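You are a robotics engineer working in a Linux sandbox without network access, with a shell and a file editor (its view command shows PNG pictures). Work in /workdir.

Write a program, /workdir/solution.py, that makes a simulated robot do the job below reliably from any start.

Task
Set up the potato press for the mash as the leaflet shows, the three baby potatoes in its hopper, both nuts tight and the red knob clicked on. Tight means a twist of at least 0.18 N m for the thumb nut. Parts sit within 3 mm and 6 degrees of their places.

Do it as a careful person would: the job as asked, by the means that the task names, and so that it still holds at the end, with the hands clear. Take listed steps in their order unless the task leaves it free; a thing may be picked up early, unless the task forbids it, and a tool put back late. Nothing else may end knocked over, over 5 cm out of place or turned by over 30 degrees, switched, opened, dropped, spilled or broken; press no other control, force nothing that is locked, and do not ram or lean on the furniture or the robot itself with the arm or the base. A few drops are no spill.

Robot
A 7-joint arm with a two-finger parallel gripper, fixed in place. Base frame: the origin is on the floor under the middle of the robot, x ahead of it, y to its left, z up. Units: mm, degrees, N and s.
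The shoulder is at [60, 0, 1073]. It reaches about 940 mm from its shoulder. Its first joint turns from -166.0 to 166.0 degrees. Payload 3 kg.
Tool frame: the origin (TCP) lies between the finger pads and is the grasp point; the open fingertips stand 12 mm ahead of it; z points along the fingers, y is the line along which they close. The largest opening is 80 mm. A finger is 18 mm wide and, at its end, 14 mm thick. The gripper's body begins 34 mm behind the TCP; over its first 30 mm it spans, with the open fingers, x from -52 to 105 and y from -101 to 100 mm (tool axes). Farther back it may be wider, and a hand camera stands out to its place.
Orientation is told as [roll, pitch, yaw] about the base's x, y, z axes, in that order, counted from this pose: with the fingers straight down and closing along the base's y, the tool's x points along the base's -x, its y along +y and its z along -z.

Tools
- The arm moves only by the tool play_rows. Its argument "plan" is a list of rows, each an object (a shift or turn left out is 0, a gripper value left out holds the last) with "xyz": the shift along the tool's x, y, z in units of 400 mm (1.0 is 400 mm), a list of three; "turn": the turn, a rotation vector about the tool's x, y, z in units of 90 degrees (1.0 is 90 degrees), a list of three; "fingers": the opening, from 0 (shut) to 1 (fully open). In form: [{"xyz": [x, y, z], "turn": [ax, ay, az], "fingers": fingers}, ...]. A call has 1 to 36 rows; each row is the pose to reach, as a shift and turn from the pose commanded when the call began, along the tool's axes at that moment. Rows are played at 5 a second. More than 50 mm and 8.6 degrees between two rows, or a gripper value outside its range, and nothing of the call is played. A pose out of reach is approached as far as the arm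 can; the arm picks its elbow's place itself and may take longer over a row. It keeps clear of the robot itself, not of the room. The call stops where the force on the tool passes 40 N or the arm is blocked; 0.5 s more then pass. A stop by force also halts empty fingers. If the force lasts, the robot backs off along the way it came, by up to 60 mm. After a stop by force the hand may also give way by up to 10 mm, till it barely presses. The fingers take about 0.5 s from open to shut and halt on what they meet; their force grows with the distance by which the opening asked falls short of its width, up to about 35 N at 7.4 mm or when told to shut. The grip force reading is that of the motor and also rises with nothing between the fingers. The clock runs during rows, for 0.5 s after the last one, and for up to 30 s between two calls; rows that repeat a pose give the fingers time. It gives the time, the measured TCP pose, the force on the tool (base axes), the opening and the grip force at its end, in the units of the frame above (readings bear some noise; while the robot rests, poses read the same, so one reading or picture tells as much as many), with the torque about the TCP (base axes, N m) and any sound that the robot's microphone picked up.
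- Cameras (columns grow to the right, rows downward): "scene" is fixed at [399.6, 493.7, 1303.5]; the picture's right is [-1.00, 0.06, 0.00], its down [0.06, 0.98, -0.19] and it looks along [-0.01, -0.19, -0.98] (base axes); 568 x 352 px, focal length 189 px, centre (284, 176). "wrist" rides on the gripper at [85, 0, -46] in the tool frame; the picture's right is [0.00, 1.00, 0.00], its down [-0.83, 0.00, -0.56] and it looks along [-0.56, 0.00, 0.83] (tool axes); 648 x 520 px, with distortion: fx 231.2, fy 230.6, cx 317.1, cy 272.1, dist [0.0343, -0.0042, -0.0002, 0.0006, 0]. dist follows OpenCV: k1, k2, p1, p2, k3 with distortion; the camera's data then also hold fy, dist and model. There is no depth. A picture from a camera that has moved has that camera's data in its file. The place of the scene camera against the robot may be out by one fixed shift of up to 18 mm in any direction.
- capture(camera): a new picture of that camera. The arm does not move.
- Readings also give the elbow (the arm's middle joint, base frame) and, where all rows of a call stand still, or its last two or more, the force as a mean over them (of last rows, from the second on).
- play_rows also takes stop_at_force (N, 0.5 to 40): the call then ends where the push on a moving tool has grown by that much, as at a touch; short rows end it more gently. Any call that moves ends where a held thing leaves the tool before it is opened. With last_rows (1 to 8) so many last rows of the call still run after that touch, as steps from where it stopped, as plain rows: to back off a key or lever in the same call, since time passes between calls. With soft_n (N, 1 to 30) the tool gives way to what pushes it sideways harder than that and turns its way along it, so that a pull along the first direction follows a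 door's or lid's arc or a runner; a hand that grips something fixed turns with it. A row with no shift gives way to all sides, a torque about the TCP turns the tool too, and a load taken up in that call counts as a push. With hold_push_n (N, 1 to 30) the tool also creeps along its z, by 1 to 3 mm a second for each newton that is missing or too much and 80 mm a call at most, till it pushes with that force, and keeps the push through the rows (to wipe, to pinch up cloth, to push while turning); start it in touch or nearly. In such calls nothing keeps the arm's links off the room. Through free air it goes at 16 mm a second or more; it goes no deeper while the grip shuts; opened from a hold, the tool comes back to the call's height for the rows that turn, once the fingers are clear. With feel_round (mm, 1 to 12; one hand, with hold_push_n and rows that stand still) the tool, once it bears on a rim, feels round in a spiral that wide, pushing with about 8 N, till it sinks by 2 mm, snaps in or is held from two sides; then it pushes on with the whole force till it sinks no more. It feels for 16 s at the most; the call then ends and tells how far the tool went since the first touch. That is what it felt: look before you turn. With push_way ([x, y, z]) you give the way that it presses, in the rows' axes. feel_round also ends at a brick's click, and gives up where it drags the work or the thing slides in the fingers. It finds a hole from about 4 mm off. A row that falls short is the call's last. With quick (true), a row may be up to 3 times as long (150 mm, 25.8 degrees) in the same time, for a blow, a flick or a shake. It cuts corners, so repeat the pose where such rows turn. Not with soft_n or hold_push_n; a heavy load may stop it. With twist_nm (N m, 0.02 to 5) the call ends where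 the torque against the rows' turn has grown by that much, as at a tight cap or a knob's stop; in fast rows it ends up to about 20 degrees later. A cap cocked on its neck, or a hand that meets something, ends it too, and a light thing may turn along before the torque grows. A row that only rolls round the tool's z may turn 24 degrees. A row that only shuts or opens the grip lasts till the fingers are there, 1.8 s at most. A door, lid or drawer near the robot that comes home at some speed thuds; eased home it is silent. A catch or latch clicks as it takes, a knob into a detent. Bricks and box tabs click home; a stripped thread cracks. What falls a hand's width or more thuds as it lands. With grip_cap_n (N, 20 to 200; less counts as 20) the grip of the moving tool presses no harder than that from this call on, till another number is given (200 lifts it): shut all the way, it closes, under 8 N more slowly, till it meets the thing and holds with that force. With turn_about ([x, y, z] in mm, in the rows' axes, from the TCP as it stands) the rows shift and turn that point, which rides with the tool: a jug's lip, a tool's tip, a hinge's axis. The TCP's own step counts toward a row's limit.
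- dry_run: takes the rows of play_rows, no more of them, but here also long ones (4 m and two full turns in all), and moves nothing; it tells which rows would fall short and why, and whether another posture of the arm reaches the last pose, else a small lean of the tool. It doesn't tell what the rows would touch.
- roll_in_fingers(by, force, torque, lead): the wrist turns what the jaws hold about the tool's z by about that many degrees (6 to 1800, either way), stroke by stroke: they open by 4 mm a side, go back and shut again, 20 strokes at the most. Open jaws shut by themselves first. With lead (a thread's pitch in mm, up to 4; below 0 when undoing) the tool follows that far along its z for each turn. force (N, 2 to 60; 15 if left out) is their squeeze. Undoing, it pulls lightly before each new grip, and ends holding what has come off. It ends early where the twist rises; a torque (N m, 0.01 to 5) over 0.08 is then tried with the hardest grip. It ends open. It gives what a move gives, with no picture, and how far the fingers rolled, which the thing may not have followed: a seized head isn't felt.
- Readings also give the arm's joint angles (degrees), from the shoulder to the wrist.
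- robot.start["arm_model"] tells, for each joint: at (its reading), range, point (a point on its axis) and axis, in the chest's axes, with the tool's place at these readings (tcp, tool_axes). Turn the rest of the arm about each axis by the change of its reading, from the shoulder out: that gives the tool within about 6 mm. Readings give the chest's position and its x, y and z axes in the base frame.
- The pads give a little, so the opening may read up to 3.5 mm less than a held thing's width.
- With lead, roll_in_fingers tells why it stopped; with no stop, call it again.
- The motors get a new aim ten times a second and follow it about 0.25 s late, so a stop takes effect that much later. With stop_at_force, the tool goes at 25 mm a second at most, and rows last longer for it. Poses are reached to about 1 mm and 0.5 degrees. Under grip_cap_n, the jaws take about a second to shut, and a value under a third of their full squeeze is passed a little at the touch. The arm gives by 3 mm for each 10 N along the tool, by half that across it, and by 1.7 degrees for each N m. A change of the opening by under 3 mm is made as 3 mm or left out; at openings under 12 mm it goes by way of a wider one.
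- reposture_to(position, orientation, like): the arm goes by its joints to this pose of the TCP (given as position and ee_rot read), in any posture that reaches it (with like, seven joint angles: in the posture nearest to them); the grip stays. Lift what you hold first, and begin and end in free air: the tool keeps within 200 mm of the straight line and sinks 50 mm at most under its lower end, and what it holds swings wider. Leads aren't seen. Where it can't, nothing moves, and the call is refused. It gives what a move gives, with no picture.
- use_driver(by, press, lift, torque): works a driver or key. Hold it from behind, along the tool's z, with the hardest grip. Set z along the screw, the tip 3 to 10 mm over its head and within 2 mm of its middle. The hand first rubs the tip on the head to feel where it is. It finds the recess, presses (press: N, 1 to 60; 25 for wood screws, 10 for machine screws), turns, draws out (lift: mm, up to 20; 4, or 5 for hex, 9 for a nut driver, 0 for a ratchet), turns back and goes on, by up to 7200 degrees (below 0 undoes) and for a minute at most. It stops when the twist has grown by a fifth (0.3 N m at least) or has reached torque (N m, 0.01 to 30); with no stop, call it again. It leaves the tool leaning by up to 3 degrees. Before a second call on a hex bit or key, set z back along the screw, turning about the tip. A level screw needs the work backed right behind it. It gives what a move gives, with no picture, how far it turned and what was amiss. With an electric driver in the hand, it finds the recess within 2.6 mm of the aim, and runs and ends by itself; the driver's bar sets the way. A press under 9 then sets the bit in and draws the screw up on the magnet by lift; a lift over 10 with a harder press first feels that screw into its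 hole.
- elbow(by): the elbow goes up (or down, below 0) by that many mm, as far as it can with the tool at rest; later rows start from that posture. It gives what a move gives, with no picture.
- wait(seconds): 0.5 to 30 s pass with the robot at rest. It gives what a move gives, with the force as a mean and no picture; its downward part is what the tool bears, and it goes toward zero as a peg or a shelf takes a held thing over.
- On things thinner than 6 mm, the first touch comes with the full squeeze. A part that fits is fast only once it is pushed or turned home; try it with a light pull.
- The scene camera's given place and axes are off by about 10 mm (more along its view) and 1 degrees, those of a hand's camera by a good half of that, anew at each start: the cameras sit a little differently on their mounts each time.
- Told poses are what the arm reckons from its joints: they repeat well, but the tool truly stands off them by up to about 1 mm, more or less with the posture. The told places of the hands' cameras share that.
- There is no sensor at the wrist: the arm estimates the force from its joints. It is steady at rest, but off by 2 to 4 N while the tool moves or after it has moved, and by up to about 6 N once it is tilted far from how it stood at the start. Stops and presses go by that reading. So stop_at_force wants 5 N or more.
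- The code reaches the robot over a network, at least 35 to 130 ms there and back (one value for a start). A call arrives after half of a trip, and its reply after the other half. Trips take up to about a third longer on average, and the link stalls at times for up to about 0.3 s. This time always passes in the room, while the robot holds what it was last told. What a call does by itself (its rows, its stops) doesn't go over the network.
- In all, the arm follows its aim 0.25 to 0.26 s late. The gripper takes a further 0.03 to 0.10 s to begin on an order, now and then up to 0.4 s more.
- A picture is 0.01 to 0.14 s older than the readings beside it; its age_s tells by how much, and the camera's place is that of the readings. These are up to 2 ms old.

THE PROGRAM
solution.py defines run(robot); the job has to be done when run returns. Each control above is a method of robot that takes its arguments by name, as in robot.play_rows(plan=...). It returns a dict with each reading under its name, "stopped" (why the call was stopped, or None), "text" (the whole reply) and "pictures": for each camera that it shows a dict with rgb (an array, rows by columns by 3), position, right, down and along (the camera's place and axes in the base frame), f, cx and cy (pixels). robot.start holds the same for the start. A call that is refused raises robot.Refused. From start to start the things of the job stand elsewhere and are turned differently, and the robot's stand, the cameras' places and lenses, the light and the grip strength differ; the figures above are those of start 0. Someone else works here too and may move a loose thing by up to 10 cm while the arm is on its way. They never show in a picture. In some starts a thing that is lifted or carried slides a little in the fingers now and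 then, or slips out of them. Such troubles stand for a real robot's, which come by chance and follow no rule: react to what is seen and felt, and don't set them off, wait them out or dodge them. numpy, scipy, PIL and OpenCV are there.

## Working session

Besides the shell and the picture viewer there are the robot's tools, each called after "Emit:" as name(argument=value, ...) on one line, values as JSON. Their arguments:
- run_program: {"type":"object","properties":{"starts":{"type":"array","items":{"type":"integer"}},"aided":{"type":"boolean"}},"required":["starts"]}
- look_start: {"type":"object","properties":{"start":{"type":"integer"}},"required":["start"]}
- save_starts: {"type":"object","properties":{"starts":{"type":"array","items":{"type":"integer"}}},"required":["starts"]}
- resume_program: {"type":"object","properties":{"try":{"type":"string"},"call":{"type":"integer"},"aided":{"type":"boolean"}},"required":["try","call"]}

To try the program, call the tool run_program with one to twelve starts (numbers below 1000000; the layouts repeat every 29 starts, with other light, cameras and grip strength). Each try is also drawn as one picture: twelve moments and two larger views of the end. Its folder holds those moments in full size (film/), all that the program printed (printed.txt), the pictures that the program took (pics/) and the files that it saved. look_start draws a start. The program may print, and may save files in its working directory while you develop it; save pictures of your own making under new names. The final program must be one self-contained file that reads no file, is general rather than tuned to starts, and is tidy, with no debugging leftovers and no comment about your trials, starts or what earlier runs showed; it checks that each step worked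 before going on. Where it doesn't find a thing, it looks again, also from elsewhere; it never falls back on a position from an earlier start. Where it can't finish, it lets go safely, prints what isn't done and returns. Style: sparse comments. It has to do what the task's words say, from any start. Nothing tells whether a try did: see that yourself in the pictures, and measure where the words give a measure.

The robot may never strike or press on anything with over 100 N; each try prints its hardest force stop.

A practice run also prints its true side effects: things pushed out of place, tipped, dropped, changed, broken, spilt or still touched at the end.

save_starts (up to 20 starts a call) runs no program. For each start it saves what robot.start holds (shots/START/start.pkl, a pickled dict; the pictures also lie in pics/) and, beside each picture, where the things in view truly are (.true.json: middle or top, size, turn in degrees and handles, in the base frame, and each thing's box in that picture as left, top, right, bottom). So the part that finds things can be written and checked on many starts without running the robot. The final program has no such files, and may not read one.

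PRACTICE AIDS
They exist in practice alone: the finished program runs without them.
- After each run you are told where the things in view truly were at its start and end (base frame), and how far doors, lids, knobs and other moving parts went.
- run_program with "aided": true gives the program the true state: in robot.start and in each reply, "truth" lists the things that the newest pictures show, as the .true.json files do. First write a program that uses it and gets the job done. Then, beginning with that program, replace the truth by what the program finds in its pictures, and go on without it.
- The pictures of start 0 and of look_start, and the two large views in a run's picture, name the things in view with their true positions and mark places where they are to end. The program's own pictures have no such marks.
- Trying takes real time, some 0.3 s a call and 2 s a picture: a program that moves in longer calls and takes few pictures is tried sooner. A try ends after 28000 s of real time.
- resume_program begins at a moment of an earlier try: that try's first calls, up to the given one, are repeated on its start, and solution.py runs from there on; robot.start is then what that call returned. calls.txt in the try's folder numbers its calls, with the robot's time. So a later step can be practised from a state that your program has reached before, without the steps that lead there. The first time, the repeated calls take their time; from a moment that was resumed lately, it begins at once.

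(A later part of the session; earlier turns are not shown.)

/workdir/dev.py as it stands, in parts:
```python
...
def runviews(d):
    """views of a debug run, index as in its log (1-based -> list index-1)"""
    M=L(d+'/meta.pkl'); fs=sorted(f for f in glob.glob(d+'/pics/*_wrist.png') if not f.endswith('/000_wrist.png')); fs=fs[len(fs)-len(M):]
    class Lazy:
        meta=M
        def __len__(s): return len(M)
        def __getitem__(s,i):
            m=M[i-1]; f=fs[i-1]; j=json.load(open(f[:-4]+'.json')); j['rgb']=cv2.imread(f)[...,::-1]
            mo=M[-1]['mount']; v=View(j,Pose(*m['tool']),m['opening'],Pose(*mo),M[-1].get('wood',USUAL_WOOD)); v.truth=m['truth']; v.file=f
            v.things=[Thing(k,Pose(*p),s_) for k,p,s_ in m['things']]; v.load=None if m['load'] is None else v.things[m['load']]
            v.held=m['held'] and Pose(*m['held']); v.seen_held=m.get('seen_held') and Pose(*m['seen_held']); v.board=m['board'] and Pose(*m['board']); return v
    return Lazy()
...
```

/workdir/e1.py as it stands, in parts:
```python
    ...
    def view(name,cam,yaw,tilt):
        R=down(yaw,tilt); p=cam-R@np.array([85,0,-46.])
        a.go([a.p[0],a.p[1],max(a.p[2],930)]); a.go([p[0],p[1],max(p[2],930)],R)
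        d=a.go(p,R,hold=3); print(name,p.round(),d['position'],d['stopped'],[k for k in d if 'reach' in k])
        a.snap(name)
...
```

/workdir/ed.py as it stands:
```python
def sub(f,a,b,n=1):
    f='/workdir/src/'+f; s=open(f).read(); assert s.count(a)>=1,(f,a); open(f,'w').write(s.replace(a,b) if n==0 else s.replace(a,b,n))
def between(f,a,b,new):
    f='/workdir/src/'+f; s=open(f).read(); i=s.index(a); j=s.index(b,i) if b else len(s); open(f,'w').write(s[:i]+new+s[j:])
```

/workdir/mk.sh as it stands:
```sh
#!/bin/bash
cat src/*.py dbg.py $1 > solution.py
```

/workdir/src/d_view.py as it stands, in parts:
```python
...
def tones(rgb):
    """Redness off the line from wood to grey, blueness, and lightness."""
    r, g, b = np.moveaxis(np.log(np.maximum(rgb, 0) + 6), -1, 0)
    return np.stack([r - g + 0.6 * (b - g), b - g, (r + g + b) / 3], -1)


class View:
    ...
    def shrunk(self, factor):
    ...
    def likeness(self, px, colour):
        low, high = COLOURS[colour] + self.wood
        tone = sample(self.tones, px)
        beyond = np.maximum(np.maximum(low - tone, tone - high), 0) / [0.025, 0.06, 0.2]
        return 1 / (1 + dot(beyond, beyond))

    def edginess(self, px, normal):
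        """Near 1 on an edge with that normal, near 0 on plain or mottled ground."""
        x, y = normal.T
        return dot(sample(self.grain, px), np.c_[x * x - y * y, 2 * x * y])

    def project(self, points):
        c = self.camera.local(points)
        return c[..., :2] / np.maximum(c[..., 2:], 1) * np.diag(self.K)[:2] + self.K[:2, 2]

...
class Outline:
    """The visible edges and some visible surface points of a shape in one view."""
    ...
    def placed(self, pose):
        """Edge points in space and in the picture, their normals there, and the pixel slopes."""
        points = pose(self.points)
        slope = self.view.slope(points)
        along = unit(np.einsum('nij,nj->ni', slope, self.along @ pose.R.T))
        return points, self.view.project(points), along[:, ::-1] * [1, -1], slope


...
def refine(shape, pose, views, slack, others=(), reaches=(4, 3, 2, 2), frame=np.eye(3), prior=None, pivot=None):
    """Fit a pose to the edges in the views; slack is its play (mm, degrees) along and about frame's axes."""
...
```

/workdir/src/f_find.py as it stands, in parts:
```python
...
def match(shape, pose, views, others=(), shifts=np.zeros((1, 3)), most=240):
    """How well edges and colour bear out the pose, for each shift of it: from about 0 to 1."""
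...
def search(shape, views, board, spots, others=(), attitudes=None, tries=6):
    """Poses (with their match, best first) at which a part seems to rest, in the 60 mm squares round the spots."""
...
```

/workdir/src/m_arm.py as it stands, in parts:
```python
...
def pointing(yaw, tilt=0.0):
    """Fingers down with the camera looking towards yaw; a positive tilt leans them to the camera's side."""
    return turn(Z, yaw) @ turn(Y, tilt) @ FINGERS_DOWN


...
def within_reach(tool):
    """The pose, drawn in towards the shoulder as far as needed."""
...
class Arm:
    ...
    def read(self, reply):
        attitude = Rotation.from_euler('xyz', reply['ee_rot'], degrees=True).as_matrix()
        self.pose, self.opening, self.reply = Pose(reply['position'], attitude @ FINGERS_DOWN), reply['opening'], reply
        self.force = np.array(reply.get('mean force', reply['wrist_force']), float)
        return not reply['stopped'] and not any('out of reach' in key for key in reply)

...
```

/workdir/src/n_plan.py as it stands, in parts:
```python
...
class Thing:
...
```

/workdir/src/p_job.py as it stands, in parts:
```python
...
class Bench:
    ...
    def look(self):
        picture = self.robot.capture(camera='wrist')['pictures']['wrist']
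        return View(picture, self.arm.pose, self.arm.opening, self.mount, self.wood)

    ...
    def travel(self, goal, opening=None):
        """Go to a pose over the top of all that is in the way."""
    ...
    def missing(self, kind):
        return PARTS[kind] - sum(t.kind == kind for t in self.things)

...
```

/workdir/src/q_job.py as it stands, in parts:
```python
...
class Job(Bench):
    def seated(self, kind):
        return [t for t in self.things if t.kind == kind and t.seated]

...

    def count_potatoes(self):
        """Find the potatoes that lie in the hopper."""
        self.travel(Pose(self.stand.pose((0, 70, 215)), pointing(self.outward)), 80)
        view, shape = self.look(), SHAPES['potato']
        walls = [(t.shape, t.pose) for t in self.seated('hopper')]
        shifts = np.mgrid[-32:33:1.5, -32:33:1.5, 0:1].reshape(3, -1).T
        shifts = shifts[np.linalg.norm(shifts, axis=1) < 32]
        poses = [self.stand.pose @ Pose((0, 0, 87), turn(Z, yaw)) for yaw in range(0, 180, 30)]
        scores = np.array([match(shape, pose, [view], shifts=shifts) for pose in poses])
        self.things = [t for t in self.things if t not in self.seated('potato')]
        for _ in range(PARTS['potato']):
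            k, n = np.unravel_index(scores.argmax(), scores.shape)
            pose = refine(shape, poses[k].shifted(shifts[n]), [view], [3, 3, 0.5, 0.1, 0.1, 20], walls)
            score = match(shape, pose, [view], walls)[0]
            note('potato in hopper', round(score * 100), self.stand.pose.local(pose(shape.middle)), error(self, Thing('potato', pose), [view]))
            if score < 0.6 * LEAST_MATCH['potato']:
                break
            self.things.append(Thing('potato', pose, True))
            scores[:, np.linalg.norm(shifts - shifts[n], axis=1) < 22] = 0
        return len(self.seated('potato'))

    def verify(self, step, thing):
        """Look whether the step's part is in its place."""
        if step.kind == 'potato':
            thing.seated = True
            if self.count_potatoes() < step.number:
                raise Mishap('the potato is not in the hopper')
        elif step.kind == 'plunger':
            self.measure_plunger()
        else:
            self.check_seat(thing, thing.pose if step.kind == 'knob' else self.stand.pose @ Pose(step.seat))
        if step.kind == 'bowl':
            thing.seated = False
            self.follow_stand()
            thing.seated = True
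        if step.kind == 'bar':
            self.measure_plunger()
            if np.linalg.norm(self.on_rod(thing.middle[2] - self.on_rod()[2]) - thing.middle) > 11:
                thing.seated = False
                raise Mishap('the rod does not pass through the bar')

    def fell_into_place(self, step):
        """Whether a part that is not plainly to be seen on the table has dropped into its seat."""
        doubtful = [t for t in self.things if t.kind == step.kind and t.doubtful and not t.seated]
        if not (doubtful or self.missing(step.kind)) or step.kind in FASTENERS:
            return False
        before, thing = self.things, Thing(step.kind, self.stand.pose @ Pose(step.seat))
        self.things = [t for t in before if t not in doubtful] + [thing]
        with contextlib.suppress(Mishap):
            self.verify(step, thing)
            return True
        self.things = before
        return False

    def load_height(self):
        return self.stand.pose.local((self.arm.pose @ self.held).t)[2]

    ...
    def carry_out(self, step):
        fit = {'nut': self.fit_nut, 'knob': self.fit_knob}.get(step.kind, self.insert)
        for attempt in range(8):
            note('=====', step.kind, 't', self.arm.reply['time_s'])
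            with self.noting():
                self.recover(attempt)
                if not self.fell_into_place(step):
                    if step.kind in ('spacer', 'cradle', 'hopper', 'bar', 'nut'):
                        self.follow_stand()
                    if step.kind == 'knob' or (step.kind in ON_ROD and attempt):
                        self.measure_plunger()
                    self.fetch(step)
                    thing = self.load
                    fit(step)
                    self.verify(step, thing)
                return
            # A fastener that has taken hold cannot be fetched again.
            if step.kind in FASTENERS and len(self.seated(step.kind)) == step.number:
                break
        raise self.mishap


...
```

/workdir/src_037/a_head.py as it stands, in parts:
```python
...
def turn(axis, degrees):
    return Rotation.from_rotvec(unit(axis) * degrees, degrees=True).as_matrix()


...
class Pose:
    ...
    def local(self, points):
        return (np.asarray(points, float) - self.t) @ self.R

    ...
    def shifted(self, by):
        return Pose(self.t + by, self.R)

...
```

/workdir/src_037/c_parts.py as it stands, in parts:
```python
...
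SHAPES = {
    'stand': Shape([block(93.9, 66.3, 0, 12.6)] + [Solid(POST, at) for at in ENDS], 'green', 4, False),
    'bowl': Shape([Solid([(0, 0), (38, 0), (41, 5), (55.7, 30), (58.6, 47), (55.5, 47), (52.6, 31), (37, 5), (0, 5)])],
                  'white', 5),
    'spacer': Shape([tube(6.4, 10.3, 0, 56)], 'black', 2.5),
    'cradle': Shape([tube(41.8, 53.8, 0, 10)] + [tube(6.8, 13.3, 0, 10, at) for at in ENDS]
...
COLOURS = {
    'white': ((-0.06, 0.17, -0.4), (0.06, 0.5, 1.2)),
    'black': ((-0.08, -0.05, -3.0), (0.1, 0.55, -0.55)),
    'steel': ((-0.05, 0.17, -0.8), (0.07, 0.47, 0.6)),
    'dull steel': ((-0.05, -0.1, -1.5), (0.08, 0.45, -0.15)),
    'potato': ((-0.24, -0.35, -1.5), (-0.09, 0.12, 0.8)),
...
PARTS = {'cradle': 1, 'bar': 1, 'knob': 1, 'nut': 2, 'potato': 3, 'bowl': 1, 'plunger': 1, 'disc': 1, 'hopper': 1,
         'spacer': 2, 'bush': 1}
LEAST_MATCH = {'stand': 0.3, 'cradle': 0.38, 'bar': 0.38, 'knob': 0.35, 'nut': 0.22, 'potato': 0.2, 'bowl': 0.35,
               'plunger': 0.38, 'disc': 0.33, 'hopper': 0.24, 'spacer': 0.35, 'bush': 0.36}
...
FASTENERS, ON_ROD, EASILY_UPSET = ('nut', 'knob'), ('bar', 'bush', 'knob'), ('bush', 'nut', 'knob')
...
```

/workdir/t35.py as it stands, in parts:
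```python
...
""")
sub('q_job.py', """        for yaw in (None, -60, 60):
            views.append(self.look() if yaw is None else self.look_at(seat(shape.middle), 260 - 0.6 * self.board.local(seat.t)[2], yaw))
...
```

View /workdir/v/a.png

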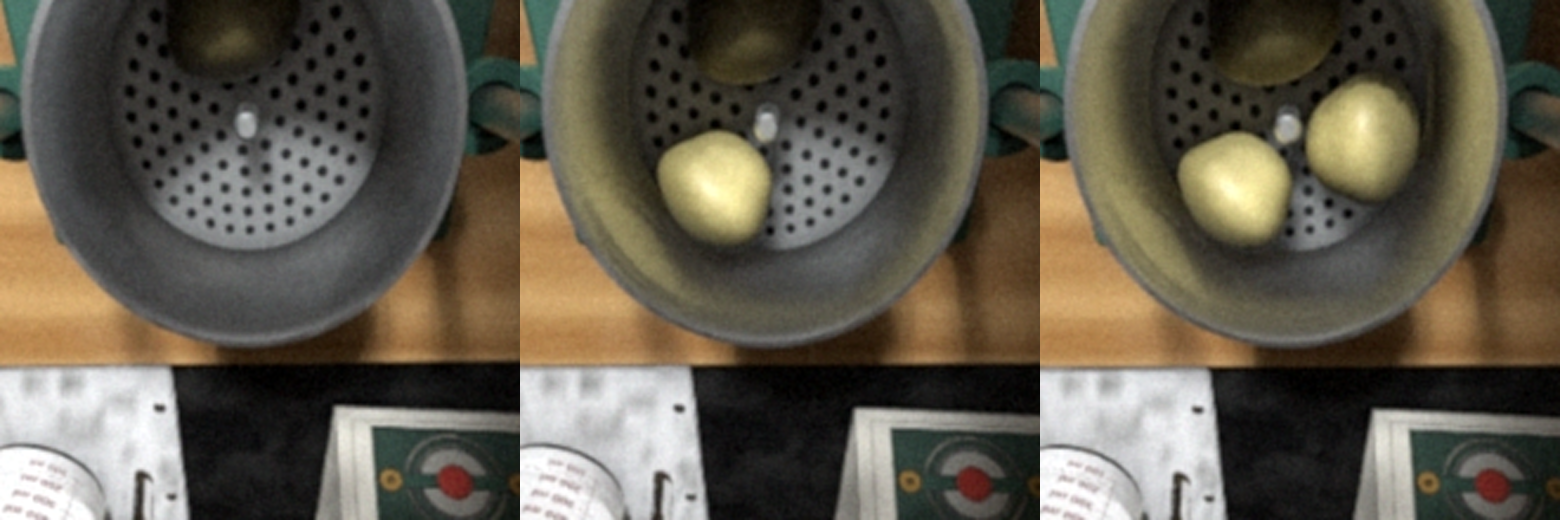

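```bash
cd /workdir && cat > t37.py <<'EOF'
import glob,re,numpy as np
T,F=[],[]
for f in glob.glob('runs/03[0-6]_*/log.txt'):
    for l in open(f):
        m=re.search(r'potato in hopper (\d+) \[(.*?)\] ?(ERR \[(.*?)\])?',l)
        if m:
            e=np.linalg.norm([float(x) for x in m[4].split()]) if m[4] else 99
            (T if e<8 else F).append((int(m[1]),f[5:17],l[:5],m[2]))
print(len(T),sorted(T)[:25]); print(len(F),sorted(F)[::-1][:12])
EOF
python3 t37.py; cat > t38.py <<'EOF'
import cv2,numpy as np
exec(open('dev.py').read())
for n in (217,279,316):
    im=cv2.imread('runs/038_start200/pics/%03d_wrist.png'%n)[...,::-1].astype(np.float32)
    for name,(x,y) in dict(dark=(305,118),dark2=(290,118),dark3=(305,135),disc=(275,150),lit=(292,188),wood=(300,262)).items():
        c=im[y-2:y+3,x-2:x+3].mean((0,1)); print(n,name,c,tones(c))
EOF
python3 t38.py
```

```text
214 [(15, '035_start157', '[50] ', '  9.7 -24.4 101.4'), (16, '032_start116', '[54] ', '  6.1 -22.  101.4'), (18, '035_start157', '[54] ', '  8.5 -22.3 101.4'), (19, '030_start91/', '[51] ', '  5.2 -23.  101.4'), (19, '030_start94/', '[46] ', '  6.8 -23.9 101.4'), (19, '032_start119', '[49] ', ' 14.5  -3.7 101.4'), (19, '032_start120', '[47] ', '  0.4 -22.2 101.4'), (19, '035_start157', '[52] ', '  8.3 -22.3 101.4'), (21, '030_start94/', '[50] ', '  5.8 -24.7 101.4'), (22, '032_start116', '[56] ', '  8.6 -22.6 101.4'), (22, '032_start118', '[49] ', '-14.5 -18.7 101.4'), (22, '036_start159', '[58] ', '  6.6 -21.8 101.4'), (23, '030_start88/', '[48] ', '-19.3   6.6 101.4'), (23, '030_start95/', '[45] ', '  9.2 -20.8 101.4'), (23, '030_start97/', '[56] ', '  7.8 -21.6 101.4'), (23, '032_start116', '[58] ', '  5.9 -22.4 101.4'), (23, '032_start119', '[49] ', '-16.6 -15.3 101.4'), (23, '035_start158', '[54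] ', '  0.3 -22.4 101.4'), (24, '035_start139', '[50] ', '-16.4 -14.6 101.4'), (25, '030_start105', '[44] ', '  8.2 -22.6 101.4'), (25, '030_start95/', '[49] ', '-21.5   1.4 101.4'), (25, '032_start138', '[53] ', ' -5.8 -20.  101.4'), (25, '035_start151', '[53] ', '-18.1  -9.9 101.4'), (25, '035_start155', '[50] ', '-17.7 -15.4 101.4'), (25, '036_start159', '[60] ', '  6.8 -21.8 101.4')]
74 [(29, '035_start155', '[54] ', '  9.5  -5.5 101.4'), (26, '035_start151', '[51] ', ' 14.6  -3.7 101.4'), (7, '032_start140', '[47] ', ' 16.  -18.8 101.4'), (7, '032_start136', '[53] ', '-12.5 -19.2 101.4'), (7, '030_start99/', '[54] ', ' 15.1 -15.  101.4'), (7, '030_start104', '[46] ', ' 11.7  18.9 101.4'), (6, '032_start136', '[51] ', ' 17.8 -16.1 101.4'), (6, '032_start120', '[47] ', ' 13.6  17.6 101.4'), (6, '030_start97/', '[54] ', ' -2.8 -13.7 101.4'), (5, '035_start155', '[52] ', ' 18.   12.5 101.4'), (5, '035_start153', '[52] ', '-19.8  10.7 101.4'), (5, '035_start139', '[52] ', ' 18.6  12.  101.3')]
217 dark [46.76 41.12 25.52] [-0.13 -0.4   3.76]
217 dark2 [20.96 17.72  8.84] [-0.15 -0.47  3.05]
217 dark3 [50.4  44.68 30.92] [-0.08 -0.32  3.86]
217 disc [45.72 43.84 41.2 ] [ 0.   -0.05  3.9 ]
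217 lit [119.6  122.2  122.48] [-0.02  0.    4.85]
217 wood [100.12  75.6   48.84] [ 0.02 -0.4   4.36]
279 dark [40.76 35.44 20.44] [-0.15 -0.45  3.61]
279 dark2 [20.32 16.88  8.2 ] [-0.15 -0.48  3.02]
279 dark3 [61.08 53.28 31.76] [-0.15 -0.45  3.97]
279 disc [45.   42.64 34.72] [-0.06 -0.18  3.84]
279 lit [253.6  247.52 189.8 ] [-0.13 -0.26  5.46]
279 wood [91.6  70.16 44.32] [-0.   -0.41  4.28]
316 dark [41.08 35.84 21.92] [-0.12 -0.4   3.64]
316 dark2 [14.36 11.04  5.32] [-0.07 -0.41  2.76]
316 dark3 [69.4  60.88 35.6 ] [-0.16 -0.47  4.08]
316 disc [51.12 47.76 38.88] [-0.05 -0.18  3.94]
316 lit [252.88 247.2  190.2 ] [-0.13 -0.26  5.46]
316 wood [97.24 74.44 46.64] [-0.   -0.42  4.33]
```

```bash
cd /workdir && cat > t39.py <<'EOF'
exec(open('dev.py').read())
import re
from multiprocessing import Pool
shape=SHAPES['potato']
COLOURS['potato2']=((-0.24,-0.35,-2.6),(-0.09,0.12,1.0))
def parts(pose,view,walls,col):
    o=Outline(shape,pose,view,walls); pts,px,n,_=o.placed(pose)
    return (view.edginess(px,n)@o.weight/o.weight.sum(), view.likeness(view.project(pose(o.surface)),col).mean())
def job(d):
    out=[]
    V=runviews(d)
    for i in sorted({int(m[1]) for m in re.finditer(r'\[(\d+)\] potato in hopper',open(d+'/log.txt').read())}):
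        v=V[i]; stand=v.things[0]; walls=[(t.shape,t.pose) for t in v.things if t.kind=='hopper' and t.seated]
        true=[np.array(t['centre']) for t in v.truth if 'potato' in t['name'] and 'baby' in t['name'] and np.linalg.norm(stand.pose.local(t['centre'])[:2])<45]
        shifts = np.mgrid[-32:33:1.5, -32:33:1.5, 0:1].reshape(3, -1).T; shifts = shifts[np.linalg.norm(shifts, axis=1) < 32]
        poses = [stand.pose @ Pose((0, 0, 87), turn(Z, yaw)) for yaw in range(0, 180, 30)]
        shape.colour='potato2'
        scores = np.array([match(shape, pose, [v], shifts=shifts) for pose in poses])
        for _ in range(3):
            k, n = np.unravel_index(scores.argmax(), scores.shape)
            pose = refine(shape, poses[k].shifted(shifts[n]), [v], [3, 3, 0.5, 0.1, 0.1, 20], walls)
            e=min([np.linalg.norm((t-pose(shape.middle))[:2]) for t in true],default=99)
            out.append((d[5:],i,e,*parts(pose,v,walls,'potato'),parts(pose,v,walls,'potato2')[1],len(true),_))
            scores[:, np.linalg.norm(shifts - shifts[n], axis=1) < 22] = 0
    return out
ds=[d for d in sorted(glob.glob('runs/03[025]_*')) if os.path.exists(d+'/meta.pkl')]
with Pool(4) as p: R=sum(p.map(job,ds),[])
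pickle.dump(R,open('pot.pkl','wb'))
f=lambda r:'%s %d err %.0f edge %.2f col %.2f col2 %.2f n%d k%d'%r
T=[r for r in R if r[2]<10]; F=[r for r in R if r[2]>=10]
print(len(T),len(F))
print('T by col2'); [print(f(r)) for r in sorted(T,key=lambda r:r[5])[:8]]
print('T by prod'); [print(f(r)) for r in sorted(T,key=lambda r:r[5]*r[3])[:8]]
print('F by col2'); [print(f(r)) for r in sorted(F,key=lambda r:-r[5])[:12]]
print('F by prod'); [print(f(r)) for r in sorted(F,key=lambda r:-r[5]*r[3])[:8]]
EOF
nproc; time python3 t39.py
```

```text
2
209 106
T by col2
030_start94 46 err 2 edge 0.46 col 0.43 col2 0.48 n1 k0
035_start157 50 err 1 edge 0.41 col 0.46 col2 0.54 n1 k0
030_start105 44 err 2 edge 0.45 col 0.58 col2 0.59 n1 k0
030_start91 51 err 4 edge 0.24 col 0.60 col2 0.60 n1 k0
035_start157 52 err 2 edge 0.34 col 0.57 col2 0.61 n2 k1
032_start120 47 err 3 edge 0.34 col 0.57 col2 0.62 n2 k1
030_start95 45 err 0 edge 0.39 col 0.60 col2 0.62 n1 k0
032_start116 58 err 3 edge 0.41 col 0.58 col2 0.65 n3 k2
T by prod
030_start91 51 err 4 edge 0.24 col 0.60 col2 0.60 n1 k0
032_start116 54 err 3 edge 0.28 col 0.71 col2 0.73 n1 k0
032_start119 49 err 7 edge 0.22 col 0.91 col2 0.92 n3 k1
032_start120 47 err 3 edge 0.34 col 0.57 col2 0.62 n2 k1
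035_start157 52 err 2 edge 0.34 col 0.57 col2 0.61 n2 k1
035_start157 54 err 2 edge 0.30 col 0.61 col2 0.71 n3 k2
035_start157 50 err 1 edge 0.41 col 0.46 col2 0.54 n1 k0
030_start94 46 err 2 edge 0.46 col 0.43 col2 0.48 n1 k0
F by col2
035_start155 54 err 11 edge 0.35 col 0.87 col2 0.87 n3 k2
030_start100 46 err 23 edge 0.01 col 0.53 col2 0.53 n2 k2
032_start142 52 err 21 edge 0.07 col 0.51 col2 0.51 n2 k2
032_start140 47 err 22 edge 0.15 col 0.50 col2 0.50 n2 k2
030_start88 46 err 24 edge 0.11 col 0.43 col2 0.47 n2 k2
035_start121 49 err 21 edge 0.08 col 0.46 col2 0.46 n1 k2
030_start99 54 err 22 edge 0.18 col 0.44 col2 0.44 n2 k2
035_start153 52 err 23 edge 0.12 col 0.43 col2 0.44 n2 k2
032_start120 45 err 21 edge 0.10 col 0.43 col2 0.43 n1 k1
032_start138 53 err 20 edge 0.10 col 0.43 col2 0.43 n2 k2
032_start120 47 err 21 edge 0.15 col 0.41 col2 0.42 n2 k2
032_start136 51 err 23 edge 0.16 col 0.41 col2 0.41 n1 k1
F by prod
035_start155 54 err 11 edge 0.35 col 0.87 col2 0.87 n3 k2
032_start140 47 err 22 edge 0.15 col 0.50 col2 0.50 n2 k2
030_start99 54 err 22 edge 0.18 col 0.44 col2 0.44 n2 k2
030_start104 46 err 22 edge 0.19 col 0.37 col2 0.37 n2 k2
032_start136 53 err 22 edge 0.17 col 0.40 col2 0.41 n2 k2
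032_start136 51 err 23 edge 0.16 col 0.41 col2 0.41 n1 k1
032_start120 47 err 21 edge 0.15 col 0.41 col2 0.42 n2 k2
030_start104 44 err 25 edge 0.25 col 0.23 col2 0.24 n1 k1
real	0m18.001s
user	0m30.390s
sys	0m0.892s
```

```bash
cd /workdir && for k in 1.5 2 3; do sed -e "s/v=V\[i\]; stand/v=V[i].shrunk($k); stand/" -e "s/print('T by col2').*//" -e "s/print('F by col2').*//" -e 's/\[:8\]/[:5]/g' t39.py > t40.py; echo "== $k"; python3 t40.py; done
```

```text
== 1.5
208 107
T by prod
035_start157 50 err 1 edge 0.32 col 0.60 col2 0.61 n1 k0
032_start116 54 err 2 edge 0.41 col 0.48 col2 0.52 n1 k0
030_start95 45 err 1 edge 0.39 col 0.63 col2 0.63 n1 k0
032_start116 56 err 1 edge 0.42 col 0.57 col2 0.59 n2 k1
030_start91 51 err 4 edge 0.43 col 0.58 col2 0.58 n1 k0
F by prod
035_start155 54 err 11 edge 0.41 col 0.89 col2 0.89 n3 k2
032_start119 49 err 11 edge 0.27 col 0.86 col2 0.87 n3 k1
035_start135 51 err 23 edge 0.24 col 0.39 col2 0.40 n2 k2
030_start104 46 err 25 edge 0.22 col 0.31 col2 0.31 n2 k2
030_start99 54 err 22 edge 0.16 col 0.43 col2 0.43 n2 k2
== 2
209 106
T by prod
032_start116 54 err 8 edge 0.37 col 0.52 col2 0.53 n1 k0
035_start157 54 err 2 edge 0.34 col 0.73 col2 0.74 n3 k2
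032_start116 58 err 2 edge 0.50 col 0.49 col2 0.51 n3 k2
030_start95 45 err 1 edge 0.42 col 0.62 col2 0.62 n1 k0
035_start157 50 err 4 edge 0.36 col 0.72 col2 0.74 n1 k0
F by prod
030_start100 48 err 10 edge 0.46 col 0.87 col2 0.87 n3 k1
035_start153 52 err 18 edge 0.17 col 0.51 col2 0.51 n2 k2
032_start120 47 err 18 edge 0.17 col 0.48 col2 0.48 n2 k2
035_start139 52 err 23 edge 0.18 col 0.38 col2 0.38 n2 k2
030_start104 46 err 25 edge 0.24 col 0.28 col2 0.28 n2 k2
== 3
209 106
T by prod
030_start95 47 err 4 edge 0.40 col 0.68 col2 0.69 n2 k1
030_start95 49 err 2 edge 0.40 col 0.69 col2 0.70 n3 k2
032_start120 47 err 2 edge 0.44 col 0.64 col2 0.66 n2 k1
030_start95 45 err 1 edge 0.50 col 0.60 col2 0.60 n1 k0
030_start94 46 err 5 edge 0.44 col 0.63 col2 0.69 n1 k0
F by prod
032_start142 54 err 11 edge 0.51 col 0.79 col2 0.79 n3 k2
032_start136 53 err 16 edge 0.19 col 0.45 col2 0.45 n2 k2
032_start139 46 err 28 edge 0.25 col 0.26 col2 0.26 n2 k2
030_start104 46 err 26 edge 0.22 col 0.28 col2 0.28 n2 k2
030_start104 44 err 25 edge 0.25 col 0.25 col2 0.25 n1 k1
```

```bash
cd /workdir && cat > t41.py <<'EOF'
from ed import *
sub('q_job.py', '''    def count_potatoes(self):
        """Find the potatoes that lie in the hopper."""
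        self.travel(Pose(self.stand.pose((0, 70, 215)), pointing(self.outward)), 80)
        view, shape = self.look(), SHAPES['potato']
''', '''    def count_potatoes(self, side):
        """Find the potatoes that lie in the hopper; a coarse picture shows those in its shadow best."""
        self.travel(within_reach(Pose(self.stand.pose(turn(Z, side) @ [0, 70, 215]), pointing(self.outward + side))), 80)
        view, shape = self.look().shrunk(3), SHAPES['potato']
''')
sub('q_job.py', "if score < 0.6 * LEAST_MATCH['potato']:", "if score < 0.75 * LEAST_MATCH['potato']:")
sub('q_job.py', "if self.count_potatoes() < step.number:", "if all(self.count_potatoes(side) < step.number for side in (0, -60, 60)):")
between('q_job.py', "    def fell_into_place", "    def load_height", '''    def in_place(self, step):
        """Whether the step's part is in its seat already; one that is not plainly on the table may have dropped there."""
        seat = self.stand.pose @ Pose(step.seat)
        if len(self.seated(step.kind)) >= step.number:
            self.verify(step, min(self.seated(step.kind), key=lambda t: np.linalg.norm(t.pose.t - seat.t)))
            return True
        doubtful = [t for t in self.things if t.kind == step.kind and t.doubtful and not t.seated]
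        if not (doubtful or self.missing(step.kind)) or step.kind in FASTENERS:
            return False
        before, thing = self.things, Thing(step.kind, seat)
        self.things = [t for t in before if t not in doubtful] + [thing]
        with contextlib.suppress(Mishap):
            self.verify(step, thing)
            return True
        self.things = before
        return False

''')
sub('q_job.py', "self.fell_into_place(step)", "self.in_place(step)")
EOF
python3 t41.py && ./mk.sh && python3 -c "import solution" && for d in runs/038_*; do echo $d $(grep -c capture $d/calls.txt); done | tr '\n' ' '
```

```text
runs/038_start200 94 runs/038_start201 96 runs/038_start202 99 runs/038_start203 99 runs/038_start204 93 runs/038_start205 95 runs/038_start206 87 runs/038_start207 87 runs/038_start208 100 runs/038_start209 127 runs/038_start210 114 runs/038_start211 89 
```

```bash
cd /workdir && python3 - <<'EOF'
from ed import *
sub('q_job.py', "        for _ in range(PARTS['potato']):\n", "        for _ in range(self.missing('potato')):\n")
EOF
./mk.sh && python3 -c "import solution"
```

```text
(no output)
```

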